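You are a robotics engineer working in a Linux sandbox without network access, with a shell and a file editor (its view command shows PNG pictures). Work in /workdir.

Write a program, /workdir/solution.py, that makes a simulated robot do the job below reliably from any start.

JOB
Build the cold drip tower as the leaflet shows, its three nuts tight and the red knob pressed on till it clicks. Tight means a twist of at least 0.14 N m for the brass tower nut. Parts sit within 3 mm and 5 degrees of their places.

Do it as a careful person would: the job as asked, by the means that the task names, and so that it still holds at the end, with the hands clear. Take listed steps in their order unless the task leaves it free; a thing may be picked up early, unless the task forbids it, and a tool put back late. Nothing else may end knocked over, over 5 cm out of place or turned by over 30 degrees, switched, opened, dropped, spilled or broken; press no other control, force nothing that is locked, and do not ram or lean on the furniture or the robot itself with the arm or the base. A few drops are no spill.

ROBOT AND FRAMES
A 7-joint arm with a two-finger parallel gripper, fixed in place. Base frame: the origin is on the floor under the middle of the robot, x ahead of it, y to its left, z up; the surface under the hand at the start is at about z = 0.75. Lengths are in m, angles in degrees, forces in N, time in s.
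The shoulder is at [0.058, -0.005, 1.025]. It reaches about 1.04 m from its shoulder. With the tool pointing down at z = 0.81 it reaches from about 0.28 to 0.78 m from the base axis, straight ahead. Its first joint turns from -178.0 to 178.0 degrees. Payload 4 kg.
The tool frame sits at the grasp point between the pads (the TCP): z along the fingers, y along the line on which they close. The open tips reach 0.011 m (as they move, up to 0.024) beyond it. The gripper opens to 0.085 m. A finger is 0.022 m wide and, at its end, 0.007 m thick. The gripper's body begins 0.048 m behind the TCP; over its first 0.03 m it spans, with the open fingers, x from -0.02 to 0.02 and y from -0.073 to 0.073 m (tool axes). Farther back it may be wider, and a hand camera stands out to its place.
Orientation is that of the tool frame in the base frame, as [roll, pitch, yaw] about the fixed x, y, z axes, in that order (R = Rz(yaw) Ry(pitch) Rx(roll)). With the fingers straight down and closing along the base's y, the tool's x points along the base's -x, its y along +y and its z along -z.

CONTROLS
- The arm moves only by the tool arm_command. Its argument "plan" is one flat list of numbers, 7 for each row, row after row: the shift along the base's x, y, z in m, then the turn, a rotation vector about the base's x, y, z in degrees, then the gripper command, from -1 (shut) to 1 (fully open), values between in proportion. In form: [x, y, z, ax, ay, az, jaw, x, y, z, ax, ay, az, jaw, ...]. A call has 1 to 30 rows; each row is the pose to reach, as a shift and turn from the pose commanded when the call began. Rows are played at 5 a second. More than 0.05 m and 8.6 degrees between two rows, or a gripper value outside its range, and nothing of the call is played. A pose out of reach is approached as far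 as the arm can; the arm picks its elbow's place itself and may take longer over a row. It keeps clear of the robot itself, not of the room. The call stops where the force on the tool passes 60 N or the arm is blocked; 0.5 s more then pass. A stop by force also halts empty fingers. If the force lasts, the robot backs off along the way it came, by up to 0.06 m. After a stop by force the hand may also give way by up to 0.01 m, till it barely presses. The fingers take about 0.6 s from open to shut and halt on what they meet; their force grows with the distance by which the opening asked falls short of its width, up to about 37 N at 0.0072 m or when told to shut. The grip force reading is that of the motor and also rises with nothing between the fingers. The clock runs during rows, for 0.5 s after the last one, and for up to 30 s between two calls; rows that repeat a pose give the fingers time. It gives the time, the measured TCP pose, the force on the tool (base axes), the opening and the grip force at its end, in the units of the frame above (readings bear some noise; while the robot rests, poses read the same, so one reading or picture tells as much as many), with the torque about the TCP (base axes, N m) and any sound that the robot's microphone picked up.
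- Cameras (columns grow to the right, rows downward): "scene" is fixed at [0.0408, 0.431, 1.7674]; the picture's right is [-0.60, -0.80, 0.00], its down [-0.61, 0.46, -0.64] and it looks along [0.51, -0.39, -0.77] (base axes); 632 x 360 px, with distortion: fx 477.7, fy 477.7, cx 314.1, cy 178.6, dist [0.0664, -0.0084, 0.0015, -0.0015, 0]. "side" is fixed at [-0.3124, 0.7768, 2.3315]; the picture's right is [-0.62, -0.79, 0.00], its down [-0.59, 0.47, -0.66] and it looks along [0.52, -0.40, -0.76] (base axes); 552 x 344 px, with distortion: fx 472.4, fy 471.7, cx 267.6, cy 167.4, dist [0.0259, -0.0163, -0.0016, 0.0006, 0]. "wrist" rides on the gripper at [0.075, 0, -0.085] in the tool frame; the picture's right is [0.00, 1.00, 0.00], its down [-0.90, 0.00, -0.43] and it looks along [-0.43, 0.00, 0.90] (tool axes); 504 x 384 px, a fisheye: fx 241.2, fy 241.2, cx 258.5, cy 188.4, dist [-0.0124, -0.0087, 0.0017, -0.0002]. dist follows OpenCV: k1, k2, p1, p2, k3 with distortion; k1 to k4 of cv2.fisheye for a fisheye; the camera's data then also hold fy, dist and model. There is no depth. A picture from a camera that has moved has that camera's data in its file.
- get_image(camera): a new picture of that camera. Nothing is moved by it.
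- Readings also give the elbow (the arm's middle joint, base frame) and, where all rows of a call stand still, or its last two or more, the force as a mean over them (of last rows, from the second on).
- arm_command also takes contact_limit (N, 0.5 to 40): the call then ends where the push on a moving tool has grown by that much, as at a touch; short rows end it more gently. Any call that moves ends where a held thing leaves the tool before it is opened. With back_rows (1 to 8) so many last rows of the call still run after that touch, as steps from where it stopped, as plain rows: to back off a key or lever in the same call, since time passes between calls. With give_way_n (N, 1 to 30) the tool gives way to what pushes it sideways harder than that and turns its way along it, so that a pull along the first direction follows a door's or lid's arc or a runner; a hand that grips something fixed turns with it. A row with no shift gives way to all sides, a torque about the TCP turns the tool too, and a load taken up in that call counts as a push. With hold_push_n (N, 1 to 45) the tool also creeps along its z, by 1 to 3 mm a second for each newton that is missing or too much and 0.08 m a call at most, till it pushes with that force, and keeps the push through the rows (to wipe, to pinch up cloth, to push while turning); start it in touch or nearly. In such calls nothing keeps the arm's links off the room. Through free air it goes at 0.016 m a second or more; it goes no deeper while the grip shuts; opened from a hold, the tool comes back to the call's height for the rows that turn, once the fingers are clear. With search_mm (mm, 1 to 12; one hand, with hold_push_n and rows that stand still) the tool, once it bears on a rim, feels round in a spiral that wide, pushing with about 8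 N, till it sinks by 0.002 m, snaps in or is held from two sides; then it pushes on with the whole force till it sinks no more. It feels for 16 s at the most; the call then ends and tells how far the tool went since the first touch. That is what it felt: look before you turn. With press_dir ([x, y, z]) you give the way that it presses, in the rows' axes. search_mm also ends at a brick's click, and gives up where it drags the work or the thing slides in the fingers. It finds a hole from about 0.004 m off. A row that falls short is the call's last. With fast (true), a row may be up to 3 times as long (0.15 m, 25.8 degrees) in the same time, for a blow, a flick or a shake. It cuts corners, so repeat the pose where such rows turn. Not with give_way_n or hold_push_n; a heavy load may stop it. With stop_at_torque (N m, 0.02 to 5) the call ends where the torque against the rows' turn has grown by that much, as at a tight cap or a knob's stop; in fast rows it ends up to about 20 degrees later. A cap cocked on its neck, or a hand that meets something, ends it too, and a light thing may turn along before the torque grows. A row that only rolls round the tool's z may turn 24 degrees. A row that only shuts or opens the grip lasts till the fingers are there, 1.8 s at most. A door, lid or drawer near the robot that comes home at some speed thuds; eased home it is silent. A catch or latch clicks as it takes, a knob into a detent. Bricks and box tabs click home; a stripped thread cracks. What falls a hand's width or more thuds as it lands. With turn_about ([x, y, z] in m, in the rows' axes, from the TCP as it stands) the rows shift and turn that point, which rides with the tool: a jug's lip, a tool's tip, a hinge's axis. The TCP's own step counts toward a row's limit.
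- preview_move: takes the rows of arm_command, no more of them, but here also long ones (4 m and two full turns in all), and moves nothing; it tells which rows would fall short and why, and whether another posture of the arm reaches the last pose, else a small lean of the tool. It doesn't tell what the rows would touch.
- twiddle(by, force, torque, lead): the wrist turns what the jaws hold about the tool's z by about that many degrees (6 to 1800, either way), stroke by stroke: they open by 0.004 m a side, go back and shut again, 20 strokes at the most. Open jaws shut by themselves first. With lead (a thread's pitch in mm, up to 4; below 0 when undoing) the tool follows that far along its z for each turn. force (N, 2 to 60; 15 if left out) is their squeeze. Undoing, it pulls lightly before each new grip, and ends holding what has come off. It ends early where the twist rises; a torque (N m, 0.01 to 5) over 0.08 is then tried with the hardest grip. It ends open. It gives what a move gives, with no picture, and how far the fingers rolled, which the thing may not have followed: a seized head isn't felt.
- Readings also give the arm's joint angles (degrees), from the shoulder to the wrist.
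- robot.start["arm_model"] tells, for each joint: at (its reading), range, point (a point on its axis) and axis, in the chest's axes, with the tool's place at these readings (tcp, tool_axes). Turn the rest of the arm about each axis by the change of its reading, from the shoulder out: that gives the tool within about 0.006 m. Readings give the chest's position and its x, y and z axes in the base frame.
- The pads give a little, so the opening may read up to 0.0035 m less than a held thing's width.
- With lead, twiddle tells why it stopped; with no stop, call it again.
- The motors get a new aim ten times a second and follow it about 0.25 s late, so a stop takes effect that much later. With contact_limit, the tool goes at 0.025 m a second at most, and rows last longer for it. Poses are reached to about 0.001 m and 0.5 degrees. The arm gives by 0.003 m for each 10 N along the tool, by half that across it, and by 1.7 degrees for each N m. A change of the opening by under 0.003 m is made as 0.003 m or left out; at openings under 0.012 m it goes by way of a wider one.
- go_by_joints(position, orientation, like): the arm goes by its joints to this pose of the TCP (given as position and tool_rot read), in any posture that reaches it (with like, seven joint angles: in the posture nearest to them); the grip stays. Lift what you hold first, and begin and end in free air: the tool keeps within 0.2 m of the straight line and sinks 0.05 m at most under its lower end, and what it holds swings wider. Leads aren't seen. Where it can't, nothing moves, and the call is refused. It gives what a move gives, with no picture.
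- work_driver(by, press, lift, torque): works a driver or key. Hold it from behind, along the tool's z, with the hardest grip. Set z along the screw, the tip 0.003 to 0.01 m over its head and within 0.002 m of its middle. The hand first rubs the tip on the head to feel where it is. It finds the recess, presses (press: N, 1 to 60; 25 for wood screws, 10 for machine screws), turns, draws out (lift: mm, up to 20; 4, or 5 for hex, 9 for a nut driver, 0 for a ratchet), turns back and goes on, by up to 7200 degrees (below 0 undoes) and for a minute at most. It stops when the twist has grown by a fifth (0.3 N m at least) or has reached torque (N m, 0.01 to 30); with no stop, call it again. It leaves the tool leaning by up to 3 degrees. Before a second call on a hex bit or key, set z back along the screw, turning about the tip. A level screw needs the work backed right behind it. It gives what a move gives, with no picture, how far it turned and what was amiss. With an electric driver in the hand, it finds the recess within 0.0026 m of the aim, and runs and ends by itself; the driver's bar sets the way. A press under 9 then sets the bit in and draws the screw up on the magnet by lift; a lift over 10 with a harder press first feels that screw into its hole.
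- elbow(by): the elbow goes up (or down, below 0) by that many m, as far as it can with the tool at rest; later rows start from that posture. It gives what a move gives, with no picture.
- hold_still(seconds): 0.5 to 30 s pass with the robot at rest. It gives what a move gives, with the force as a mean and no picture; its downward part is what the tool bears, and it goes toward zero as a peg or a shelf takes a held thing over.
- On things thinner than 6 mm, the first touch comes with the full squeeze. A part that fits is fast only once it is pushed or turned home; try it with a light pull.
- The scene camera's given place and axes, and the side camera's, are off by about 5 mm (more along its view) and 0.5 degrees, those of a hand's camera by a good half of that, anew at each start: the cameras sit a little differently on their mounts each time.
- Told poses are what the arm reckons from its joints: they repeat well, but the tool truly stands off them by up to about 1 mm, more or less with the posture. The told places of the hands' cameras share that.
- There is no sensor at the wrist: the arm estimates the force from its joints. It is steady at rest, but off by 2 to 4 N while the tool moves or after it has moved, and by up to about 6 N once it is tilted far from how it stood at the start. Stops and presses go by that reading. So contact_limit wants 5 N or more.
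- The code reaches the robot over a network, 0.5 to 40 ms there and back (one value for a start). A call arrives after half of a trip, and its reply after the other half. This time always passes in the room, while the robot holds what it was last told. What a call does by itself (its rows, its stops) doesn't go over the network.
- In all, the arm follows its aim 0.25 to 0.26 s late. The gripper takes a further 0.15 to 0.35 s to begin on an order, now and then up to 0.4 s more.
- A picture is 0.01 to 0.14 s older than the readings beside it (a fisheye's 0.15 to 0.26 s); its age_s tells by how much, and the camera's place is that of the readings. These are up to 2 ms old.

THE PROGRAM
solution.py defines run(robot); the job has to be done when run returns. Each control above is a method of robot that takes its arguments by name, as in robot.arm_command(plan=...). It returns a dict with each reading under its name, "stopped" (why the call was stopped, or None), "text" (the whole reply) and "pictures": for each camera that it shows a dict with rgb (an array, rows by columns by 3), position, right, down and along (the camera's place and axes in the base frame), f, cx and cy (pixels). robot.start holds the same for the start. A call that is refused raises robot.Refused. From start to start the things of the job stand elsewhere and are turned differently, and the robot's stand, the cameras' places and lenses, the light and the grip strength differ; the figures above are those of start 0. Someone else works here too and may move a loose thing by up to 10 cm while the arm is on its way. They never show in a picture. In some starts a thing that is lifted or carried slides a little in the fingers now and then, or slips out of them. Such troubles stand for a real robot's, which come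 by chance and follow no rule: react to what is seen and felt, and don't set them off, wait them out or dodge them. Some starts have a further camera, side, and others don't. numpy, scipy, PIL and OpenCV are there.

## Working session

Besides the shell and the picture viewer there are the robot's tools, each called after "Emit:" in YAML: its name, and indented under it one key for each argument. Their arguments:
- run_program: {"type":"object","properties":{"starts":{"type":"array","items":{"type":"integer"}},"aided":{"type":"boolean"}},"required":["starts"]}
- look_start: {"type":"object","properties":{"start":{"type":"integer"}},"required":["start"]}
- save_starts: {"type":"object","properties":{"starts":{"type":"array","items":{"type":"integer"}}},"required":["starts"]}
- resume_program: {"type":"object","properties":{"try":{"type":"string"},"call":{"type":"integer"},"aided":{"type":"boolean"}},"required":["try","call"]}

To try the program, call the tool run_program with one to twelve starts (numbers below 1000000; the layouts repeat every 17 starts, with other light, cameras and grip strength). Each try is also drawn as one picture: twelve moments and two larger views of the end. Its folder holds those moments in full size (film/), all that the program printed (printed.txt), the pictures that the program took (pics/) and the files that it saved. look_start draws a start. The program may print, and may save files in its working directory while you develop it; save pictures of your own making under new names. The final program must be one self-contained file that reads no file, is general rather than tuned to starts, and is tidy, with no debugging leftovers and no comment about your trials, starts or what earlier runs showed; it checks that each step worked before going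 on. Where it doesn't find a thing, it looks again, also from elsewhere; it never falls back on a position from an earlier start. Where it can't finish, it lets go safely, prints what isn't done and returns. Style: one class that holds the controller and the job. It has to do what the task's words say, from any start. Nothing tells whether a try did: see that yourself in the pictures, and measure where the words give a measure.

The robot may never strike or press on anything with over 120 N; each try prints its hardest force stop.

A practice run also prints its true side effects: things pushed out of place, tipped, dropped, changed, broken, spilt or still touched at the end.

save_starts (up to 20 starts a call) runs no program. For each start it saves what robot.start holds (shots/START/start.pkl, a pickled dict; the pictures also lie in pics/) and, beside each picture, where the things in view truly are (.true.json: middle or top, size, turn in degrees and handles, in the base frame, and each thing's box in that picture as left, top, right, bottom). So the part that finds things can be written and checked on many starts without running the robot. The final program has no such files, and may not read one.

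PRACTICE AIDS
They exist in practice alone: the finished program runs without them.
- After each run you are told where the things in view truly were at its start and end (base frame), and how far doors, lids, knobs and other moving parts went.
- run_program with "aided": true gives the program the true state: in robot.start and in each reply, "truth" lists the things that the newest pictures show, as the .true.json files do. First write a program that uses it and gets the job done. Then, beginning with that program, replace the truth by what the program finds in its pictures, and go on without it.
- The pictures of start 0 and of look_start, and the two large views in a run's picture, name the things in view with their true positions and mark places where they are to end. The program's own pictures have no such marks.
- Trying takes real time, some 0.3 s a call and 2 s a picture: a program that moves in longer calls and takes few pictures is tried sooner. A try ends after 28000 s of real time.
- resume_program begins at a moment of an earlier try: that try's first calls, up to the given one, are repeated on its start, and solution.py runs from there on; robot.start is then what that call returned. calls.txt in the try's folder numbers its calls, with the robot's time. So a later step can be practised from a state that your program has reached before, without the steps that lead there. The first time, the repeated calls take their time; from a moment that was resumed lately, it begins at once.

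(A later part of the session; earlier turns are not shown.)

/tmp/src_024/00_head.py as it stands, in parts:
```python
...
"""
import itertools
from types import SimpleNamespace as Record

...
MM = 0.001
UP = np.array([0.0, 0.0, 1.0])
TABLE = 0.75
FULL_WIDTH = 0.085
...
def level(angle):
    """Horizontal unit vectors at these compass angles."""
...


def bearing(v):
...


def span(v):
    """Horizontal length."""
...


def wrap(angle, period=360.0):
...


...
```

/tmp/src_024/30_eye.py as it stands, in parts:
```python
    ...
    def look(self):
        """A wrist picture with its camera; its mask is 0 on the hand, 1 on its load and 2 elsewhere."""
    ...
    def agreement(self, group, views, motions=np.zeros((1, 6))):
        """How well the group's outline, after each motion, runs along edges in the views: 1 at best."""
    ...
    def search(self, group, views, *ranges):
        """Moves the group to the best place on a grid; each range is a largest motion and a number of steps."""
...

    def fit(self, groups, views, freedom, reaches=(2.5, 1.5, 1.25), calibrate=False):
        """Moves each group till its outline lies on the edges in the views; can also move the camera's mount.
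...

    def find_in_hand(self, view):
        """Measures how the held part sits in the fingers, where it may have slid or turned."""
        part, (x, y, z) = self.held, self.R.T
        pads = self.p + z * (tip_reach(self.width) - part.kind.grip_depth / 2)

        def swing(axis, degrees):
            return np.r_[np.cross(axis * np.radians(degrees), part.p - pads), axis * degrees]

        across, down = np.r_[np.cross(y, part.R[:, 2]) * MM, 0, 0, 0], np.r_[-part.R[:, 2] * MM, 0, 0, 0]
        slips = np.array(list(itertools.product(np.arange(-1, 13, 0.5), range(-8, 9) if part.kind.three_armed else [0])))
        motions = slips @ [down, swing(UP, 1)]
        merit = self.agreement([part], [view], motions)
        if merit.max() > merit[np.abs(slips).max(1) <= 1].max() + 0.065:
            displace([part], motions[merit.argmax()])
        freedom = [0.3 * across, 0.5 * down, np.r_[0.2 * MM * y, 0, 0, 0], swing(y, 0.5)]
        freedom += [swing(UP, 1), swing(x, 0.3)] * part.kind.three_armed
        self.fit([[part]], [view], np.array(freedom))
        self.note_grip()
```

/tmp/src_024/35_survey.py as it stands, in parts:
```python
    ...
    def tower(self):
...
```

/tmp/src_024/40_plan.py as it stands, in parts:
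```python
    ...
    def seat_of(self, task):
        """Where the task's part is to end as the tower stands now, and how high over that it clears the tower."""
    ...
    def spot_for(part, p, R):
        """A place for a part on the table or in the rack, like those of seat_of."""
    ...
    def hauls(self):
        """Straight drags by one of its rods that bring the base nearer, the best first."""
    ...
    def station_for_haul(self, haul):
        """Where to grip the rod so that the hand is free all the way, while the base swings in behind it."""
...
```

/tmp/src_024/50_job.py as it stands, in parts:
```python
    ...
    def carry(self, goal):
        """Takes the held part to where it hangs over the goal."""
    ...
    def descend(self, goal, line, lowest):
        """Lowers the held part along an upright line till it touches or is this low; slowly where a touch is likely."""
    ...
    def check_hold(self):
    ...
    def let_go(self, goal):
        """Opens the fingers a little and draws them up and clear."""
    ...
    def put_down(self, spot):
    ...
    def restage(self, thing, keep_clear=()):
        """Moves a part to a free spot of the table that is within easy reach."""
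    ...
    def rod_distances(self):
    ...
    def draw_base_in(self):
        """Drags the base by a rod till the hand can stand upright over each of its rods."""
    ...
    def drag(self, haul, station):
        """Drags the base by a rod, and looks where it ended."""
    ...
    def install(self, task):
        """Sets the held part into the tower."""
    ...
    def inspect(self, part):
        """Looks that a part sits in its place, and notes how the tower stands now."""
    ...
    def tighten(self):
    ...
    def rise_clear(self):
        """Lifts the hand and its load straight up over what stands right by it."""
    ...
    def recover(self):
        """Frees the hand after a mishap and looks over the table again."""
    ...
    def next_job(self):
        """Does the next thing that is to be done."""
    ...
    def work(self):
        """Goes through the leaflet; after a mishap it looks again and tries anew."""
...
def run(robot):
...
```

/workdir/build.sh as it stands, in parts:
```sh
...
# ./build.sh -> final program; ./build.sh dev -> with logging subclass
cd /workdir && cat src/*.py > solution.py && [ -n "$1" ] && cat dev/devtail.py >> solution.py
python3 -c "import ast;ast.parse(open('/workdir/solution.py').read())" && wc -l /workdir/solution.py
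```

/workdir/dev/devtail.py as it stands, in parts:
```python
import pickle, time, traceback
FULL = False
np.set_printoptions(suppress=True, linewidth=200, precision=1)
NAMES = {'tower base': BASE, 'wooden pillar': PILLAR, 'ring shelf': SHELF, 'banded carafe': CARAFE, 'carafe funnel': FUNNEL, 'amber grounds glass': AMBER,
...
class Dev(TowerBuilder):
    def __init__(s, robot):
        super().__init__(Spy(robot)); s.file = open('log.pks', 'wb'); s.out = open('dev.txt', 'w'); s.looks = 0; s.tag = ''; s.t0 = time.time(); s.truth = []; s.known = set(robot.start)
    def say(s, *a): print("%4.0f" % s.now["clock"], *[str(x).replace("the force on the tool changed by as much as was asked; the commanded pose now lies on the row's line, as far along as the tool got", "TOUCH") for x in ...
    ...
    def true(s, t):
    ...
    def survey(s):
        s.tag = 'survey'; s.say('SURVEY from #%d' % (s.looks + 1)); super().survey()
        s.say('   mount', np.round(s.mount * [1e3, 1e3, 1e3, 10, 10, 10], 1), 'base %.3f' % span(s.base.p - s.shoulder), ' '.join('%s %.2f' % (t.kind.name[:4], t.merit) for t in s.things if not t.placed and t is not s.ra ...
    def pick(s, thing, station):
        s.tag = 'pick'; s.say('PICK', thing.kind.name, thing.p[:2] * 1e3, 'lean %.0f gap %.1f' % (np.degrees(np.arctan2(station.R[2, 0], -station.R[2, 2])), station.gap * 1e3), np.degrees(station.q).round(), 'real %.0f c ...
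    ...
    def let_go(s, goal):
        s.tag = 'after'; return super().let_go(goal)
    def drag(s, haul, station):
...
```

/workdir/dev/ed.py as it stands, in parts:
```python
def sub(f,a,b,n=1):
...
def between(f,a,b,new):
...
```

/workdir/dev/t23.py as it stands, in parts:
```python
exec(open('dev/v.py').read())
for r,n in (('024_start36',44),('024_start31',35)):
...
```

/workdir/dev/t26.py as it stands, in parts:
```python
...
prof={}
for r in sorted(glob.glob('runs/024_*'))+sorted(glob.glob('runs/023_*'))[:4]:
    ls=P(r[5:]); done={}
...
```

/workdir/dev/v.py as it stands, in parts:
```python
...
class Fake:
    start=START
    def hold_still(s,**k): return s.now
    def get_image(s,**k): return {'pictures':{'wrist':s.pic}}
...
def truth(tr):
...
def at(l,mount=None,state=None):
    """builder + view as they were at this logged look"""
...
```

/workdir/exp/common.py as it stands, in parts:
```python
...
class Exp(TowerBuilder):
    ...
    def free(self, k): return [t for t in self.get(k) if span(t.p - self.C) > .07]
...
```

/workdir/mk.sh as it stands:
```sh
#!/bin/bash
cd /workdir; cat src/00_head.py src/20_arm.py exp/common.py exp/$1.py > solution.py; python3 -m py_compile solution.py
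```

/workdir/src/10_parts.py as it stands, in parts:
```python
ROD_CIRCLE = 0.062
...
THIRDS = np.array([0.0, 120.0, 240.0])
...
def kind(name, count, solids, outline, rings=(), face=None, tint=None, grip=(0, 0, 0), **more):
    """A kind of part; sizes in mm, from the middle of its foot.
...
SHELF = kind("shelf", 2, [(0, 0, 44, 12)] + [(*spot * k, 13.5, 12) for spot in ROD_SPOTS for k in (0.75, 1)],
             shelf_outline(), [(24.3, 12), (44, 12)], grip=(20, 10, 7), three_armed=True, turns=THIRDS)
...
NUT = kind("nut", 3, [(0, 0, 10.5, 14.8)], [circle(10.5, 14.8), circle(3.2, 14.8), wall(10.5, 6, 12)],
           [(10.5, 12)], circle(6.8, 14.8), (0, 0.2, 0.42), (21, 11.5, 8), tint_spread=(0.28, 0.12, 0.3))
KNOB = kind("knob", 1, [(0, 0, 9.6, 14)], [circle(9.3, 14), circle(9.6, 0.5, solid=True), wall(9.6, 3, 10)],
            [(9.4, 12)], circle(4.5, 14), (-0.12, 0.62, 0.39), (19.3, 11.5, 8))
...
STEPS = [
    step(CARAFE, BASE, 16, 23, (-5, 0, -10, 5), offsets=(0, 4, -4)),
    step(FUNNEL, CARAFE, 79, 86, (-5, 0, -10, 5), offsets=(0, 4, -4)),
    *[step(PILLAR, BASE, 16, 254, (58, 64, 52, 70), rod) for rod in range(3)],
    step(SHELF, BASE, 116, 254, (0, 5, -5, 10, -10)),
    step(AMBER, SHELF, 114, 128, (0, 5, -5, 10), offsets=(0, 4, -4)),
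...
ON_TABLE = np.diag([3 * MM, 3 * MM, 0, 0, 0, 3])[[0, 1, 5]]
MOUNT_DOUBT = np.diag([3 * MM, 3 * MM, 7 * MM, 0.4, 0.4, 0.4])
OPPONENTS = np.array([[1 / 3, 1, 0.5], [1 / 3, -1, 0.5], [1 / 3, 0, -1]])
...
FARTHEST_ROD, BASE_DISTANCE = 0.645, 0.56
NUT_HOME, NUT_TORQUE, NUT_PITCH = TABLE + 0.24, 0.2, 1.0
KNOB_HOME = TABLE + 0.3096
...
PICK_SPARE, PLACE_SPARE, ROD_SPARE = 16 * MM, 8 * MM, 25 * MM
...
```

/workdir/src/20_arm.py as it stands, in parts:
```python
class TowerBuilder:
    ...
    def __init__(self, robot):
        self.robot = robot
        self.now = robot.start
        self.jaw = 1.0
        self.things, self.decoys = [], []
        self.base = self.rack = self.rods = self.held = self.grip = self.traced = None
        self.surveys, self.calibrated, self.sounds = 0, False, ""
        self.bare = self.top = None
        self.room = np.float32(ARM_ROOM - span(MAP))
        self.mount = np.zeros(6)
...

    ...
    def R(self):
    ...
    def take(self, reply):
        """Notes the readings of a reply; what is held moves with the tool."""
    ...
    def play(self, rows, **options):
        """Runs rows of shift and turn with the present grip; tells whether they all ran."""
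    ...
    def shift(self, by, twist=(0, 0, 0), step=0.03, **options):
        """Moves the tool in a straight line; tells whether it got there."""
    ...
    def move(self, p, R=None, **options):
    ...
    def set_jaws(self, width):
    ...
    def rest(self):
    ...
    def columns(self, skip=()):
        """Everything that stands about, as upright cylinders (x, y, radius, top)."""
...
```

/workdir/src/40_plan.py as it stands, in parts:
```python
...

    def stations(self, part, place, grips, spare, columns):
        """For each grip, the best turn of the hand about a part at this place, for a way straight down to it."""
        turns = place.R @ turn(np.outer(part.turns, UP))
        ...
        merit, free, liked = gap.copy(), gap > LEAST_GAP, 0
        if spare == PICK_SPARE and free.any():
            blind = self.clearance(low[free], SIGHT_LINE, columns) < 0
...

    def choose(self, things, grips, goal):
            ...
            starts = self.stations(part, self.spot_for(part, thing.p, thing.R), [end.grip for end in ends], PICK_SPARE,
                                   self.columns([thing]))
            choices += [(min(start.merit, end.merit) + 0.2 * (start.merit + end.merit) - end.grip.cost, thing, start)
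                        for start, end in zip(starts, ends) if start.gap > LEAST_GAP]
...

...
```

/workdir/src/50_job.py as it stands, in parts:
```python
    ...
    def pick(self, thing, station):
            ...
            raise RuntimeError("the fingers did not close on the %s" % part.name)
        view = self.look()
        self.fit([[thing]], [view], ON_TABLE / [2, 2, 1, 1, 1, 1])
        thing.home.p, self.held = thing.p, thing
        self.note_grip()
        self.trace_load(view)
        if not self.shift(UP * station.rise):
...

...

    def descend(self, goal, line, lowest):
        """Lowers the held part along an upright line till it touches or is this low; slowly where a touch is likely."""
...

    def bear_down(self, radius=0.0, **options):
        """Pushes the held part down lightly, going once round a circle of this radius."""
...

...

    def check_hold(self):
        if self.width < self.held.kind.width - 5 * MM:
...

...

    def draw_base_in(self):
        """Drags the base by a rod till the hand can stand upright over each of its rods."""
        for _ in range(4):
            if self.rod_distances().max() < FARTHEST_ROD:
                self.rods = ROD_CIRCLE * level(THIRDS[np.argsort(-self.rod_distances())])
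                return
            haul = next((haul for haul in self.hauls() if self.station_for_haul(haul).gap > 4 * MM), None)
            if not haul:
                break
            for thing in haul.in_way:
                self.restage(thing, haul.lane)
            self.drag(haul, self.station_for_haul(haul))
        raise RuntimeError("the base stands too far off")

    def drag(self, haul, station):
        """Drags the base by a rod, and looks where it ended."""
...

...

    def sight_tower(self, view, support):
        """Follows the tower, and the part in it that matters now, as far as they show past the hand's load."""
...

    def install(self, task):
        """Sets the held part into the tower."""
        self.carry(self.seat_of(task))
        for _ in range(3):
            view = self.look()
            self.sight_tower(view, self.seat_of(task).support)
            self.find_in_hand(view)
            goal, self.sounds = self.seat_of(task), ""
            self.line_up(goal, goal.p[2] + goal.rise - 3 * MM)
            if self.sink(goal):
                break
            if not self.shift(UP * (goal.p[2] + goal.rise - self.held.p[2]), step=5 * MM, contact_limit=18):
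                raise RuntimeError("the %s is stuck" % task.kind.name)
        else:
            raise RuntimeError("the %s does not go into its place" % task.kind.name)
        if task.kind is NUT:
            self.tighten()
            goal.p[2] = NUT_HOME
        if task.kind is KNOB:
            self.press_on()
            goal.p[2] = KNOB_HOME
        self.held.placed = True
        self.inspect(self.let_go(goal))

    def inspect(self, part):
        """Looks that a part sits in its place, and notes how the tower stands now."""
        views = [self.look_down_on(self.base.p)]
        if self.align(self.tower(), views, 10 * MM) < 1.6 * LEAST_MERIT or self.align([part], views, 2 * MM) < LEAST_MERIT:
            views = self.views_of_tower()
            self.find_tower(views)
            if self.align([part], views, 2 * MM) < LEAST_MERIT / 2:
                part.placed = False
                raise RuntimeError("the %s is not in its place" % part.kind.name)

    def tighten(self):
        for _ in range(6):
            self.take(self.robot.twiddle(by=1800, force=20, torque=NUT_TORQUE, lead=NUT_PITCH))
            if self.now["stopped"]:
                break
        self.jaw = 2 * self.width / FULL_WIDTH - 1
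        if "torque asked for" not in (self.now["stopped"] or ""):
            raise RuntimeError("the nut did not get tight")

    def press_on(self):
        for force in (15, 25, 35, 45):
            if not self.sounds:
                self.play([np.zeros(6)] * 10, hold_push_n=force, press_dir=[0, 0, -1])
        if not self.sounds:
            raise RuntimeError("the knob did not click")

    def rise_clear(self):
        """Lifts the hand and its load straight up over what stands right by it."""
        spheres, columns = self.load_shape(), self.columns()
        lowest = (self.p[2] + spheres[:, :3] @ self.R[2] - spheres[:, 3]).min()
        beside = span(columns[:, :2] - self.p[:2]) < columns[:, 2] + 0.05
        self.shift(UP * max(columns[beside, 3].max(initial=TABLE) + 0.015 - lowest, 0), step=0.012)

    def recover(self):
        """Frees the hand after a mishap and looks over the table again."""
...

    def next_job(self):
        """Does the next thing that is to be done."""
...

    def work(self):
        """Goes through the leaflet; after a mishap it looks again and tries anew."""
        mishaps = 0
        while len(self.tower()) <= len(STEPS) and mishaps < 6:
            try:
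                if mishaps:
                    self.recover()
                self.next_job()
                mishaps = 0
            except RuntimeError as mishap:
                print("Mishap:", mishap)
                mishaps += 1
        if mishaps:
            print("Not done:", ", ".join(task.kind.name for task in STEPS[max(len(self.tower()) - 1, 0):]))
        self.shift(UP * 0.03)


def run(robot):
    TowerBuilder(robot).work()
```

```bash
cd /workdir && python3 - <<'EOF'
exec(open('dev/ed.py').read())
J='src/50_job.py'
sub('src/30_eye.py','''        motions = slips @ [down, swing(UP, 1)]
        merit = self.agreement([part], [view], motions)
        if merit.max() > merit[np.abs(slips).max(1) <= 1].max() + 0.065:
''','''        motions = np.vstack([slips @ [down, swing(UP, 1)], np.outer(np.arange(-2.5, 2.6, 0.25), across)])
        merit = self.agreement([part], [view], motions)
        if merit.max() > merit[:len(slips)][np.abs(slips).max(1) <= 1].max() + 0.065:
''')
sub(J,'''        view = self.look()
        self.fit([[thing]], [view], ON_TABLE / [2, 2, 1, 1, 1, 1])
''','''        view = self.look()
        if part.three_armed:
            self.search([thing], [view], *SHELF_PLAY)
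        self.fit([[thing]], [view], ON_TABLE / [2, 2, 1, 1, 1, 1])
''')
sub('src/10_parts.py','MOUNT_DOUBT =','''SHELF_PLAY = ([4 * MM, 0, 0, 0, 0, 0], 5), ([0, 4 * MM, 0, 0, 0, 0], 5), ([0, 0, 0, 0, 0, 14], 10)
MOUNT_DOUBT =''')
between(J,'    def descend(self','    def check_hold','''    def descend(self, goal, lowest):
        """Lowers the held part, edging towards the goal, till it touches or is this low; slowly where it may touch."""
        part, rows = self.held, []
        z, off = part.p[2], (goal.p - part.p)[:2]
        while z > lowest and len(rows) < 30:
            likely = z < goal.p[2] + 0.012 or abs(z - goal.entry) < 0.008 or goal.rise < 0.05
            z = max(z - (2 * MM if likely else 5 * MM), lowest)
            rows.append([*off * min(0.5, MM / (span(off) + 1e-9)), z - part.p[2], 0, 0, 0])
        if rows:
            self.play(rows, contact_limit=7)
            self.check_hold()

    def bear_down(self, **options):
        self.play([np.zeros(6)] * 4, hold_push_n=8, press_dir=[0, 0, -1], **options)
        self.check_hold()

    def coax(self, goal):
        """Pushes on a part that bears short of its place, then feels for the hole; tells whether it sank."""
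        depth, sunk = goal.entry - goal.p[2], self.held.p[2] - 1.2 * MM
        self.bear_down()
        for _ in range(2 if depth else 0):
            if self.held.p[2] > max(sunk, goal.p[2] + np.clip(depth / 4, MM, 3 * MM)):
                self.bear_down(search_mm=4)
        return self.held.p[2] < sunk

    def sink(self, goal):
        """Lowers the held part to its place by touch; tells whether it got there."""
        part, seat = self.held, goal.p[2]
        self.descend(goal, goal.entry + 5 * MM)
        while part.p[2] > seat + MM:
            before = part.p[2]
            self.descend(goal, seat - 4 * MM)
            if part.p[2] > max(before - 1.5 * MM, seat + MM) and not self.coax(goal):
                break
        near_enough = seat + np.clip((goal.entry - seat) / 3, 2 * MM, 5 * MM)
        if part.p[2] > near_enough:
            self.find_in_hand(self.look())
        return part.p[2] < near_enough or goal.entry == seat

''')
between(J,'    def draw_base_in','    def drag(','''    def draw_base_in(self):
        """Drags the base a stretch nearer, unless the hand can already stand upright over each of its rods."""
        if self.rod_distances().max() < FARTHEST_ROD:
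            self.rods = ROD_CIRCLE * level(THIRDS[np.argsort(-self.rod_distances())])
            return
        haul = next((haul for haul in self.hauls() if self.station_for_haul(haul).gap > 4 * MM), None)
        if not haul or self.drags >= 8:
            raise RuntimeError("the base stands too far off")
        for thing in haul.in_way:
            self.restage(thing, haul.lane)
        self.drags += 1
        self.drag(haul, self.station_for_haul(haul))

''')
between(J,'    def install(self','    def inspect','''    def install(self, task):
        """Sets the held part into the tower; one that the tower holds fast is taken to be on."""
        self.carry(self.seat_of(task))
        for _ in range(3):
            view = self.look()
            self.sight_tower(view, self.seat_of(task).support)
            self.find_in_hand(view)
            goal = self.seat_of(task)
            self.line_up(goal, goal.p[2] + goal.rise - 3 * MM)
            self.sounds = ""
            if self.sink(goal) or not self.draw_out(goal):
                break
        else:
            raise RuntimeError("the %s does not go into its place" % task.kind.name)
        if task.kind is NUT:
            self.tighten()
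            goal.p[2] = NUT_HOME
        if task.kind is KNOB:
            self.press_on()
            goal.p[2] = KNOB_HOME
        self.held.placed = True
        self.inspect(self.let_go(goal))

    def draw_out(self, goal):
        """Lifts the held part off the tower again; where it is held fast it is set back, and that is told."""
        start = self.p
        if self.shift(UP * (goal.p[2] + goal.rise - self.held.p[2]), step=5 * MM, contact_limit=14):
            return True
        self.move(start, step=3 * MM, contact_limit=25)
        return False

''')
between(J,'    def tighten','    def rise_clear','''    def tighten(self):
        """Runs the nut down its thread and pulls it tight; notes it if that fails."""
        rolled = 0
        for _ in range(6):
            self.take(self.robot.twiddle(by=1800, force=20, torque=NUT_TORQUE, lead=NUT_PITCH))
            rolled += self.now["fingers rolled"]
            if self.now["stopped"]:
                break
        self.jaw = 2 * self.width / FULL_WIDTH - 1
        if "torque asked for" not in (self.now["stopped"] or ""):
            self.faults.append("a nut did not get tight")
        elif rolled < NUT_LEAST_TURN:
            self.faults.append("a nut got tight before it was down")

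    def press_on(self):
        """Presses the knob harder and harder till it clicks."""
        for force in (15, 25, 35, 45):
            if "snap" not in self.sounds:
                self.play([np.zeros(6)] * 10, hold_push_n=force, press_dir=[0, 0, -1])
        if "snap" not in self.sounds:
            self.faults.append("the knob did not click")

''')
between(J,'    def recover(self','    def next_job','''    def free_hand(self):
        """Gets the hand clear after a mishap, and puts back what it holds."""
        self.rest()
        if self.held and self.width < self.held.kind.width - 5 * MM:
            self.held = None
        if not self.held and self.jaw < -0.99:
            self.set_jaws(self.width + PLACE_SPARE)
        self.rise_clear()
        if self.held:
            self.put_down(self.held.home)

    def give_up(self):
        """Leaves the hand empty and clear; what cannot be put back is lowered onto whatever is under it."""
        with contextlib.suppress(*self.mishaps):
            self.free_hand()
        if self.held:
            with contextlib.suppress(*self.mishaps):
                self.shift(UP * (TABLE - self.held.p[2]), step=5 * MM, contact_limit=8)
            with contextlib.suppress(*self.mishaps):
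                self.let_go(self.spot_for(self.held.kind, self.held.p, self.held.R))

''')
between(J,'    def work(self','def run(','''    def work(self):
        """Goes through the leaflet; after a mishap it looks again and tries anew."""
        failures = 0
        while len(self.tower()) <= len(STEPS) and failures < 6:
            try:
                if failures:
                    self.free_hand()
                    self.survey()
                self.next_job()
                failures = 0
            except self.mishaps as mishap:
                print("Mishap:", mishap)
                failures += 1
        if failures:
            self.give_up()
        self.faults += ["the %s is not in" % task.kind.name for task in STEPS[max(len(self.tower()) - 1, 0):]]
        print("Not done: " + "; ".join(self.faults) if self.faults else "The tower is built.")


''')
sub('src/00_head.py','import itertools\n','import contextlib\nimport itertools\n')
sub('src/20_arm.py','''        self.surveys, self.calibrated, self.sounds = 0, False, ""
''','''        self.surveys, self.drags, self.calibrated, self.sounds = 0, 0, False, ""
        self.mishaps, self.faults = (RuntimeError, robot.Refused), []
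''')
sub('src/10_parts.py','NUT_HOME, NUT_TORQUE, NUT_PITCH = TABLE + 0.24, 0.2, 1.0','NUT_HOME, NUT_TORQUE, NUT_PITCH, NUT_LEAST_TURN = TABLE + 0.24, 0.2, 1.0, 1400')
P='src/40_plan.py'
sub(P,'def stations(self, part, place, grips, spare, columns):\n        """For each grip, the best turn of the hand about a part at this place, for a way straight down to it."""',
 'def stations(self, part, place, grips, spare, columns, watched=False):\n        """For each grip, the best turn of the hand about a part at this place, for a way straight down to it.\n\n        For a part that is watched, nothing should stand between it and the camera."""')
sub(P,'if spare == PICK_SPARE and free.any():','if watched and free.any():')
sub(P,'self.columns([thing]))\n            choices','self.columns([thing]), watched=True)\n            choices')
D='dev/devtail.py'
between(D,'    def bear_down','    def sight_tower','''    def bear_down(s, **k):
        p = s.p; super().bear_down(**k); s.say('      BEAR', 'search' if k else '', (s.p - p) * 1e3, 'foot %.1f' % (s.held.p[2] * 1e3), 'F', s.force)
''')
between(D,'    def descend','    def tighten','''    def descend(s, goal, lowest):
        super().descend(goal, lowest)
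        if not s.now['stopped']: s.say('      down to', (s.held.p - goal.p) * 1e3)
    def draw_out(s, goal):
        ok = super().draw_out(goal); s.say('   NOTE draw_out', ok); return ok
    def sight_tower(s, view, support):
        p = support.p; super().sight_tower(view, support)
        s.say('   #%d sight agree %.2f' % (s.looks, s.agreement(s.tower(), [view])[0]), support.kind.name, 'agree %.2f' % s.agreement([support], [view])[0], 'moved', (support.p - p)[:2] * 1e3, 'off base', (support.p - s.base.p)[:2] * 1e3, s.true(support))
    def line_up(s, goal, height):
        if STRESS and goal.support is not None and not hasattr(goal, 'err'):
            goal.err = STRESS * MM * level(s.rng.uniform(0, 360)); goal.p = goal.p + goal.err; s.say('      stress', goal.err @ s.R * 1e3)
        super().line_up(goal, height)
''')
s=open(D).read(); i=s.index('    def sight_tower'); j=s.index('    def find_in_hand'); s=s[:i]+s[j:]; open(D,'w').write(s)
sub(D,'FULL = False','FULL = False\nSTRESS = 2.0')
sub(D,"s.known = set(robot.start)","s.known = set(robot.start); s.rng = np.random.default_rng(int(abs(robot.start['position'][0]) * 1e4))")
sub(D,"s.tag = 'after'; return super().let_go(goal)","s.tag = 'after'; goal.p = goal.p - getattr(goal, 'err', 0); return super().let_go(goal)")
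between(D,'    def recover','\n\ndef run','''    def free_hand(s):
        try: super().free_hand()
        except RuntimeError as e: s.say('MISHAP in recovery', e); raise
''')
sub(D,"s.say('SURVEY from #%d' % (s.looks + 1)); super().survey()","s.say('SURVEY from #%d' % (s.looks + 1))\n        try: super().survey()\n        except RuntimeError as e: s.say('MISHAP in survey', e); raise")
EOF
cat > dev/t29.py <<'EOF'
exec(open('dev/v.py').read())
# shelf after closing: search result vs truth
for r in sorted(glob.glob('runs/024_*')):
    ls=P(r[5:])
    for n,l in ls.items():
        if l['tag']=='pick' and n+1 in ls and ls[n+1]['tag']=='lifted' and [x[0] for x in ls[n+1]['things'] if x[4]]==['shelf']:
            b,v=at(l); t=min([t for t in b.things if t.kind is SHELF and not t.placed],key=lambda t:span(t.p-b.p))
            tr=min([x for x in truth(l['truth']) if x.kind is SHELF],key=lambda x:span(x.p-t.p)); p,R=t.p,t.R
            e=lambda:np.r_[(tr.p-t.p)[:2]*1e3,wrap(bearing(tr.R[:,0])-bearing(t.R[:,0]),120)].round(1)
            e0=e(); b.search([t],[v],*SHELF_PLAY); b.fit([[t]],[v],ON_TABLE/[2,2,1,1,1,1]); print(r[5:],n,e0,e(),'%.2f'%b.agreement([t],[v])[0])
EOF
python3 dev/t29.py; ./build.sh dev
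```

```text
1449 /workdir/solution.pyTraceback (most recent call last):
  File "/workdir/dev/t29.py", line 7, in <module>
    b,v=at(l); t=min([t for t in b.things if t.kind is SHELF and not t.placed],key=lambda t:span(t.p-b.p))
        ~~^^^
  File "<string>", line 54, in at
  File "<string>", line 13, in builder
  File "src", line 356, in __init__
AttributeError: 'Fake' object has no attribute 'Refused'
```

```bash
cd /workdir && sed -i 's/^    start=START$/    start=START; Refused=KeyError/' dev/v.py && python3 dev/t29.py
```

```text
024_start21 50 [ 0.1 -1.6 -0.3] [-0.1  0.5  0.2] 0.82
024_start21 93 [2.  1.5 2. ] [ 0.3  0.9 -0.4] 0.90
024_start23 49 [-0.   0.2  0.1] [-0.1  0.2 -0.2] 0.90
024_start23 98 [ 0.5 -1.1 -0. ] [ 0.   0.4 -0.1] 0.89
024_start25 53 [-0.7 -0.1  0.7] [-0.9 -0.5  0.1] 0.85
024_start25 96 [-1.6  1.3  0.9] [-1.3 -0.2 -0.1] 0.91
024_start26 49 [1.2 2.1 2.2] [-0.2  1.6  0.2] 0.90
024_start26 99 [-0.5  2.1 -0.6] [-0.2  1.3 -0.2] 0.90
024_start27 61 [ 0.9  1.4 -0.4] [ 0.8  0.7 -0.2] 0.83
024_start27 105 [-3.8  0.7  5.9] [0.4 0.4 0.5] 0.90
024_start31 63 [-1.1  1.5  0.5] [ 0.1  0.8 -0.1] 0.87
024_start31 105 [-1.8  1.  -2.3] [-0.1  0.   0.3] 0.89
024_start34 54 [ 0.  -1.2  1.4] [0.5 0.1 0.3] 0.87
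024_start34 114 [-4.8  0.6 -8.6] [ 0.5  0.5 -0.1] 0.91
024_start34 120 [ 0.7  0.4 -0.1] [-0.2 -0.   0.2] 0.89
024_start46 107 [-0.4 -0.6  0.4] [-0.5  0.3 -0.3] 0.86
024_start46 124 [ 0.3 -0.3 -0.3] [0.4 0.1 0.1] 0.85
024_start46 167 [-0.1 -0.2 -0.3] [ 0.1  0.8 -0.3] 0.89
```

Emit:
run_program:
  starts: [53,63,40,41,43,49]
  aided: true

```text
start 53: the program ran to its end; ended at 1208 s after 787 calls; force stops 0; side effects: none; picture: runs/026_start53/film.png
truly, at the start (base frame, m): tower base middle [0.747, 0.028, 0.877], turned -111.0 degrees; wooden pillar middle [0.487, 0.226, 0.81], turned -75.0 degrees; wooden pillar middle [0.537, 0.24, 0.81], turned -75.0 degrees; wooden pillar middle [0.5, 0.178, 0.81], turned -75.0 degrees; ring shelf middle [0.589, 0.352, 0.756], turned 4.0 degrees; wooden pillar middle [0.55, 0.191, 0.81], turned -75.0 degrees; wooden pillar middle [0.513, 0.13, 0.81], turned -75.0 degrees; wooden pillar middle [0.563, 0.143, 0.81], turned -75.0 degrees; ring shelf middle [0.833, 0.229, 0.756], turned 171.0 degrees; banded carafe middle [0.425, -0.127, 0.785], turned -85.0 degrees; carafe funnel middle [0.567, -0.035, 0.758], turned 65.0 degrees; amber grounds glass middle [0.722, -0.182, 0.781], turned 13.0 degrees; steel filter middle [0.454, -0.377, 0.777], turned -158.0 degrees; spreader dish middle [0.461, -0.462, 0.757], turned 90.0 degrees; blue water glass middle [0.674, -0.452, 0.789], turned -4.0 degrees; valve needle middle [0.55, 0.09, 0.812], turned -75.0 degrees
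truly, at the end (base frame, m): tower base middle [0.631, -0.046, 0.877], turned -129.0 degrees; wooden pillar middle [0.68, -0.085, 0.816], turned -28.0 degrees; wooden pillar middle [0.573, -0.068, 0.816], turned -110.0 degrees; wooden pillar middle [0.641, 0.015, 0.816], turned -92.0 degrees; ring shelf middle [0.633, -0.03, 0.872], turned -9.0 degrees; wooden pillar middle [0.573, -0.068, 0.928], turned -104.0 degrees; wooden pillar middle [0.679, -0.085, 0.928], turned -99.0 degrees; wooden pillar middle [0.641, 0.015, 0.928], turned -112.0 degrees; ring shelf middle [0.617, -0.052, 0.984], turned 111.0 degrees; banded carafe middle [0.629, -0.046, 0.801], turned -39.0 degrees; carafe funnel middle [0.629, -0.045, 0.837], turned 124.0 degrees; amber grounds glass middle [0.63, -0.045, 0.895], turned 7.0 degrees; steel filter middle [0.629, -0.045, 0.895], turned -80.0 degrees; spreader dish middle [0.63, -0.043, 0.93], turned 148.0 degrees; blue water glass middle [0.63, -0.047, 1.009], turned 27.0 degrees; valve needle middle [0.631, -0.046, 1.024], turned -87.0 degrees
The tower is built.

start 63: the program ran to its end; ended at 1966 s after 1202 calls; force stops 0; side effects: none; picture: runs/026_start63/film.png
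truly, at the start (base frame, m): tower base middle [0.647, -0.388, 0.877], turned 50.0 degrees; wooden pillar middle [0.608, -0.171, 0.81], turned -138.0 degrees; wooden pillar middle [0.643, -0.21, 0.81], turned -138.0 degrees; wooden pillar middle [0.571, -0.205, 0.81], turned -138.0 degrees; ring shelf middle [0.476, -0.034, 0.756], turned 45.0 degrees; wooden pillar middle [0.605, -0.243, 0.81], turned -138.0 degrees; wooden pillar middle [0.534, -0.238, 0.81], turned -138.0 degrees; wooden pillar middle [0.568, -0.277, 0.81], turned -138.0 degrees; ring shelf middle [0.776, -0.108, 0.756], turned -14.0 degrees; banded carafe middle [0.357, -0.505, 0.785], turned 86.0 degrees; carafe funnel middle [0.342, -0.3, 0.758], turned 44.0 degrees; amber grounds glass middle [0.118, -0.357, 0.781], turned 130.0 degrees; steel filter middle [0.288, -0.574, 0.777], turned -110.0 degrees; spreader dish middle [0.128, -0.549, 0.757], turned -50.0 degrees; blue water glass middle [0.209, -0.764, 0.789], turned -91.0 degrees; valve needle middle [0.515, -0.289, 0.812], turned -138.0 degrees
truly, at the end (base frame, m): tower base middle [0.449, -0.395, 0.877], turned 81.0 degrees; wooden pillar middle [0.487, -0.347, 0.816], turned -172.0 degrees; wooden pillar middle [0.387, -0.387, 0.816], turned -80.0 degrees; wooden pillar middle [0.517, -0.398, 0.774], turned -178.0 degrees; ring shelf middle [0.455, -0.348, 0.808], turned -26.0 degrees; wooden pillar middle [0.487, -0.347, 0.916], turned -150.0 degrees; wooden pillar middle [0.471, -0.454, 0.816], turned -109.0 degrees; wooden pillar middle [0.471, -0.453, 0.916], turned -161.0 degrees; ring shelf middle [0.776, -0.108, 0.756], turned -14.0 degrees; banded carafe middle [0.45, -0.394, 0.801], turned 48.0 degrees; carafe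 funnel middle [0.449, -0.395, 0.837], turned -17.0 degrees; amber grounds glass middle [0.449, -0.395, 0.876], turned 154.0 degrees; steel filter middle [0.45, -0.396, 0.876], turned -106.0 degrees; spreader dish middle [0.452, -0.399, 0.913], turned -26.0 degrees; blue water glass middle [0.209, -0.764, 0.789], turned -91.0 degrees; valve needle middle [0.515, -0.29, 0.812], turned -138.0 degrees
Mishap: stopped in row 2: the held thing left the tool; the commanded pose is now the measured one
Mishap: the pillar is not in its place
Mishap: stopped in row 2: the held thing left the tool; the commanded pose is now the measured one
Mishap: no pillar is to be seen
Mishap: no pillar is to be seen
Mishap: no pillar is to be seen
Mishap: no pillar is to be seen
Mishap: the pillar is not where it was seen
Mishap: no pillar is to be seen
Not done: the pillar is not in; the shelf is not in; the nut is not in; the nut is not in; the nut is not in; the blue glass is not in; the needle is not in; the lid is not in; the knob is not in

start 40: the program ran to its end; ended at 1636 s after 985 calls; force stops 0; side effects: mill spindle tipped; mill spindle was pushed out of place; picture: runs/026_start40/film.png
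truly, at the start (base frame, m): tower base middle [0.605, -0.11, 0.877], turned -90.0 degrees; wooden pillar middle [0.506, 0.208, 0.81], turned -103.0 degrees; wooden pillar middle [0.557, 0.196, 0.81], turned -103.0 degrees; wooden pillar middle [0.495, 0.159, 0.81], turned -103.0 degrees; ring shelf middle [0.809, 0.176, 0.756], turned 26.0 degrees; wooden pillar middle [0.545, 0.147, 0.81], turned -103.0 degrees; wooden pillar middle [0.483, 0.111, 0.81], turned -103.0 degrees; wooden pillar middle [0.534, 0.099, 0.81], turned -103.0 degrees; ring shelf middle [0.78, -0.06, 0.756], turned 3.0 degrees; banded carafe middle [0.647, -0.26, 0.785], turned -26.0 degrees; carafe funnel middle [0.437, -0.176, 0.758], turned -37.0 degrees; amber grounds glass middle [0.726, -0.561, 0.781], turned 53.0 degrees; steel filter middle [0.672, -0.39, 0.777], turned -91.0 degrees; spreader dish middle [0.563, -0.376, 0.757], turned 160.0 degrees; blue water glass middle [0.598, -0.602, 0.789], turned 100.0 degrees; valve needle middle [0.498, 0.058, 0.812], turned -103.0 degrees
truly, at the end (base frame, m): tower base middle [0.6, -0.102, 0.877], turned -92.0 degrees; wooden pillar middle [0.662, -0.104, 0.816], turned 166.0 degrees; wooden pillar middle [0.57, -0.048, 0.928], turned -130.0 degrees; wooden pillar middle [0.567, -0.155, 0.816], turned -72.0 degrees; ring shelf middle [0.615, -0.102, 0.872], turned -92.0 degrees; wooden pillar middle [0.568, -0.154, 0.928], turned -130.0 degrees; wooden pillar middle [0.57, -0.047, 0.816], turned -45.0 degrees; wooden pillar middle [0.662, -0.104, 0.928], turned -125.0 degrees; ring shelf middle [0.654, -0.02, 0.767], turned -56.0 degrees; banded carafe middle [0.598, -0.102, 0.801], turned -58.0 degrees; carafe funnel middle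 [0.598, -0.103, 0.837], turned -56.0 degrees; amber grounds glass middle [0.601, -0.101, 0.895], turned 93.0 degrees; steel filter middle [0.6, -0.1, 0.895], turned -58.0 degrees; spreader dish middle [0.601, -0.099, 0.93], turned -176.0 degrees; blue water glass middle [0.598, -0.602, 0.789], turned 100.0 degrees; valve needle middle [0.498, 0.058, 0.812], turned -103.0 degrees
Mishap: stopped in row 4: the held thing left the tool; the commanded pose is now the measured one
Mishap: the shelf is not where it was seen
Mishap: the shelf is not where it was seen
Mishap: no shelf is to be seen
Mishap: the shelf is not where it was seen
Mishap: the shelf is not where it was seen
Mishap: the shelf is not where it was seen
Mishap: no shelf is to be seen
Mishap: no shelf is to be seen
Not done: the shelf is not in; the nut is not in; the nut is not in; the nut is not in; the blue glass is not in; the needle is not in; the lid is not in; the knob is not in

start 41: the program ran to its end; ended at 1234 s after 808 calls; force stops 0; side effects: none; picture: runs/026_start41/film.png
truly, at the start (base frame, m): tower base middle [0.609, -0.391, 0.877], turned -42.0 degrees; wooden pillar middle [0.529, -0.09, 0.81], turned -157.0 degrees; wooden pillar middle [0.55, -0.138, 0.81], turned -157.0 degrees; wooden pillar middle [0.483, -0.11, 0.81], turned -157.0 degrees; ring shelf middle [0.607, -0.004, 0.756], turned -35.0 degrees; wooden pillar middle [0.504, -0.158, 0.81], turned -157.0 degrees; wooden pillar middle [0.437, -0.129, 0.81], turned -157.0 degrees; wooden pillar middle [0.457, -0.177, 0.81], turned -157.0 degrees; ring shelf middle [0.757, -0.223, 0.756], turned -116.0 degrees; banded carafe middle [0.343, -0.389, 0.785], turned 117.0 degrees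; carafe funnel middle [0.153, -0.613, 0.758], turned -10.0 degrees; amber grounds glass middle [0.029, -0.549, 0.781], turned 117.0 degrees; steel filter middle [0.289, -0.503, 0.777], turned -89.0 degrees; spreader dish middle [0.147, -0.408, 0.757], turned -104.0 degrees; blue water glass middle [0.076, -0.723, 0.789], turned -135.0 degrees; valve needle middle [0.403, -0.172, 0.812], turned -157.0 degrees
truly, at the end (base frame, m): tower base middle [0.545, -0.349, 0.877], turned -65.0 degrees; wooden pillar middle [0.539, -0.411, 0.928], turned -107.0 degrees; wooden pillar middle [0.429, -0.193, 0.768], turned 152.0 degrees; wooden pillar middle [0.602, -0.323, 0.928], turned -142.0 degrees; ring shelf middle [0.559, -0.343, 0.872], turned -65.0 degrees; wooden pillar middle [0.602, -0.324, 0.816], turned 98.0 degrees; wooden pillar middle [0.495, -0.314, 0.816], turned -123.0 degrees; wooden pillar middle [0.54, -0.412, 0.816], turned 106.0 degrees; ring shelf middle [0.757, -0.223, 0.756], turned -116.0 degrees; banded carafe middle [0.547, -0.349, 0.801], turned 96.0 degrees; carafe funnel middle [0.548, -0.349, 0.837], turned -9.0 degrees; amber grounds glass middle [0.545, -0.348, 0.895], turned 174.0 degrees; steel filter middle [0.545, -0.349, 0.895], turned -5.0 degrees; spreader dish middle [0.546, -0.348, 0.93], turned -76.0 degrees; blue water glass middle [0.076, -0.723, 0.789], turned -135.0 degrees; valve needle middle [0.403, -0.171, 0.812], turned -157.0 degrees
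Mishap: stopped in row 23: the held thing left the tool; the commanded pose is now the measured one
Mishap: stopped in row 15: the held thing left the tool; the commanded pose is now the measured one
Mishap: no pillar is to be seen
Mishap: no pillar is to be seen
Mishap: no pillar is to be seen
Mishap: no pillar is to be seen
Mishap: no pillar is to be seen
Mishap: no pillar is to be seen
Not done: the pillar is not in; the shelf is not in; the nut is not in; the nut is not in; the nut is not in; the blue glass is not in; the needle is not in; the lid is not in; the knob is not in

start 43: the program ran to its end; ended at 1186 s after 756 calls; force stops 0; side effects: none; picture: runs/026_start43/film.png
truly, at the start (base frame, m): tower base middle [0.615, -0.117, 0.877], turned -81.0 degrees; wooden pillar middle [0.571, 0.222, 0.81], turned -91.0 degrees; wooden pillar middle [0.623, 0.221, 0.81], turned -91.0 degrees; wooden pillar middle [0.57, 0.172, 0.81], turned -91.0 degrees; ring shelf middle [0.401, 0.213, 0.756], turned -36.0 degrees; wooden pillar middle [0.622, 0.171, 0.81], turned -91.0 degrees; wooden pillar middle [0.569, 0.122, 0.81], turned -91.0 degrees; wooden pillar middle [0.621, 0.121, 0.81], turned -91.0 degrees; ring shelf middle [0.819, 0.058, 0.756], turned 163.0 degrees; banded carafe middle [0.8, -0.13, 0.785], turned -118.0 degrees; carafe funnel middle [0.54, -0.556, 0.758], turned -100.0 degrees; amber grounds glass middle [0.552, -0.305, 0.781], turned 41.0 degrees; steel filter middle [0.495, -0.453, 0.777], turned -174.0 degrees; spreader dish middle [0.561, -0.662, 0.757], turned 122.0 degrees; blue water glass middle [0.674, -0.527, 0.789], turned 174.0 degrees; valve needle middle [0.594, 0.074, 0.812], turned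 -91.0 degrees
truly, at the end (base frame, m): tower base middle [0.62, -0.105, 0.877], turned -80.0 degrees; wooden pillar middle [0.58, -0.057, 0.816], turned -98.0 degrees; wooden pillar middle [0.581, -0.058, 0.928], turned -118.0 degrees; wooden pillar middle [0.598, -0.163, 0.816], turned -102.0 degrees; ring shelf middle [0.635, -0.103, 0.872], turned -80.0 degrees; wooden pillar middle [0.599, -0.163, 0.928], turned -132.0 degrees; wooden pillar middle [0.682, -0.095, 0.816], turned 180.0 degrees; wooden pillar middle [0.682, -0.094, 0.928], turned -122.0 degrees; ring shelf middle [0.615, -0.12, 0.984], turned 160.0 degrees; banded carafe middle [0.621, -0.105, 0.801], turned 35.0 degrees; carafe funnel middle [0.621, -0.105, 0.837], turned 87.0 degrees; amber grounds glass middle [0.618, -0.106, 0.895], turned 81.0 degrees; steel filter middle [0.619, -0.107, 0.895], turned -119.0 degrees; spreader dish middle [0.617, -0.106, 0.93], turned -174.0 degrees; blue water glass middle [0.621, -0.106, 1.009], turned -158.0 degrees; valve needle middle [0.62, -0.106, 1.024], turned -111.0 degrees
The tower is built.

start 49: the program ran to its end; ended at 1180 s after 795 calls; force stops 0; side effects: none; picture: runs/026_start49/film.png
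truly, at the start (base frame, m): tower base middle [0.385, -0.47, 0.877], turned -135.0 degrees; wooden pillar middle [0.526, -0.213, 0.81], turned -150.0 degrees; wooden pillar middle [0.552, -0.258, 0.81], turned -150.0 degrees; wooden pillar middle [0.483, -0.238, 0.81], turned -150.0 degrees; ring shelf middle [0.543, -0.049, 0.756], turned 159.0 degrees; wooden pillar middle [0.509, -0.283, 0.81], turned -150.0 degrees; wooden pillar middle [0.439, -0.263, 0.81], turned -150.0 degrees; wooden pillar middle [0.465, -0.308, 0.81], turned -150.0 degrees; ring shelf middle [0.674, -0.504, 0.756], turned -29.0 degrees; banded carafe middle [0.224, -0.593, 0.785], turned -62.0 degrees; carafe funnel middle [0.313, -0.26, 0.758], turned -34.0 degrees; amber grounds glass middle [0.071, -0.47, 0.781], turned 137.0 degrees; steel filter middle [0.046, -0.593, 0.777], turned 26.0 degrees; spreader dish middle [0.026, -0.74, 0.757], turned -13.0 degrees; blue water glass middle [0.162, -0.694, 0.789], turned -55.0 degrees; valve needle middle [0.411, -0.309, 0.812], turned -150.0 degrees
truly, at the end (base frame, m): tower base middle [0.386, -0.47, 0.877], turned -134.0 degrees; wooden pillar middle [0.431, -0.514, 0.816], turned 168.0 degrees; wooden pillar middle [0.431, -0.514, 0.928], turned 148.0 degrees; wooden pillar middle [0.326, -0.488, 0.816], turned -105.0 degrees; ring shelf middle [0.371, -0.474, 0.872], turned 106.0 degrees; wooden pillar middle [0.326, -0.487, 0.928], turned 143.0 degrees; wooden pillar middle [0.402, -0.41, 0.816], turned -142.0 degrees; wooden pillar middle [0.402, -0.41, 0.928], turned 154.0 degrees; ring shelf middle [0.39, -0.456, 0.984], turned -14.0 degrees; banded carafe middle [0.386, -0.472, 0.801], turned -86.0 degrees; carafe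 funnel middle [0.385, -0.472, 0.837], turned -92.0 degrees; amber grounds glass middle [0.385, -0.469, 0.895], turned -179.0 degrees; spreader dish middle [0.386, -0.469, 0.93], turned -33.0 degrees; blue water glass middle [0.386, -0.471, 1.009], turned -79.0 degrees; valve needle middle [0.386, -0.472, 1.024], turned 150.0 degrees; wooden lid middle [0.387, -0.472, 1.05], turned 168.0 degrees
Mishap: the dish is not where it was seen
The tower is built.
```

```bash
cd /workdir; for r in 63 40 41; do echo == $r; grep -h -B8 -A1 "^ *[0-9]* MISHAP stopped" runs/026_start$r/dev.txt | grep -v "confirm\|MISHAP" | cut -c1-190; done
```

```text
== 63
   0 SURVEY from #1
  69    mount [-1.3  2.3 -1.1 -1.3  1.1  0.5] base 0.704 pill 0.63 pill 0.62 pill 0.62 pill 0.61 pill 0.61 pill 0.57 need 0.45 shel 0.90 shel 0.89 dish 0.94 funn 0.90 lid 0.80 ambe 0.65 cara
  69 PICK nut [ 516.4 -432.6] lean 0 gap 12.0 [-44.  55.  -0.  60.   0.  65.  -1.] real 73 call 56
 104       > stopped in row 2: the held thing left the tool foot [ 515.7 -432.8  792.8] F [-0.2  2.6 -1.3] w0.0
 107 SURVEY from #21
--
1029       > stopped in row 6: TOUCH foot [ 395.8 -371.6  765. ] F [-0.7  2.9  0.5] w16.3
1029    sink True off [ 1.5 -0.3 -1. ] F [-0.7  2.9  0.5]
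1044 PICK shelf [488.1 -45. ] lean 0 gap 12.0 [ -9.  31.  -0. 113.   0.  36. -48.] real 902 call 637
1060       > stopped in row 2: the held thing left the tool foot [486.1 -46.2 791.7] F [ 0.2  2.7 -0.4] w0.0
1063 SURVEY from #141
== 40
 619       > the tool went since the first touch: [0.0047, -0.001, -0.0049] foot [ 596.5 -113.8  992.3] F [1.  3.3 8.3] w22.4
 619       BEAR search [ 4.7 -0.8 -4.7] foot 992.3 F [1.  3.3 8.3]
 624       > stopped in row 22: TOUCH foot [ 596.4 -113.3  885.9] F [-2.8  1.3  2. ] w23.2
 625       > stopped in row 3: TOUCH foot [ 596.7 -113.6  885.9] F [-2.5  1.9  2.6] w22.7
 626       BEAR  [ 0.8 -0.7  0.2] foot 886.1 F [-4.   2.9  7.3]
 643       > the tool went since the first touch: [-0.0046, 0.0003, 0.0005] foot [ 591.1 -111.6  886.7] F [ 5.  -1.   9.1] w22.7
 643       BEAR search [-4.7  0.4  0.4] foot 886.7 F [ 5.  -1.   9.1]
 649       > the tool went since the first touch: [0.0017, 0.0029, 0.0] | stopped in row 4: the held thing left the tool foot [ 591.4 -106.5  886.7] F [0.1 1.9 3.6] w0.0
 654 SURVEY from #54
== 41
 116       by joints True [ 19.  -4.  30.   1. -26.  -3.  23.]
 118       in hand agree 0.61>0.61 moved [ 0.   0.  -0.1] turn(tool) [0. 0. 0.] w21.6 
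 123       down to [ 0.3 -0.1  5. ]
 125       > stopped in row 5: TOUCH foot [531.9  79.8 749.8] F [ 1.8 -1.4  0.1] w21.6
 125    sink True off [-0.1 -0.2 -0.2] F [ 1.8 -1.4  0.1]
 128 DRAG [-89.8  79.6   0. ] gap 12.0 off -50 [-60.  27.  -0. 104.  96. -48. -59.]
 156       > stopped in row 23: the held thing left the tool tcp [ 456.1 -302.4  803.9] F [0.2 1.9 1.2] w0.0
 162 SURVEY from #25
--
 485 PICK pillar [ 550.2 -137.7] lean 58 gap 12.0 [-47.  43.   1. 102. -65.  69. 143.] real 443 call 280
 504       gripped TRUE-EST [0.5 0.2 0. ] tilt 0 traced 45 grip-plan [ 0.8  0.1 -0.6]
 505       #65 lifted agree 0.70 TRUE-EST [ 0.4  0.7 -0.2] tilt 0
 512       > heard: thud | stopped in row 15: the held thing left the tool | 'thud' foot [ 441.1 -193.3 1038.4] F [0.8 0.5 0.2] w0.0
 516 SURVEY from #66
```

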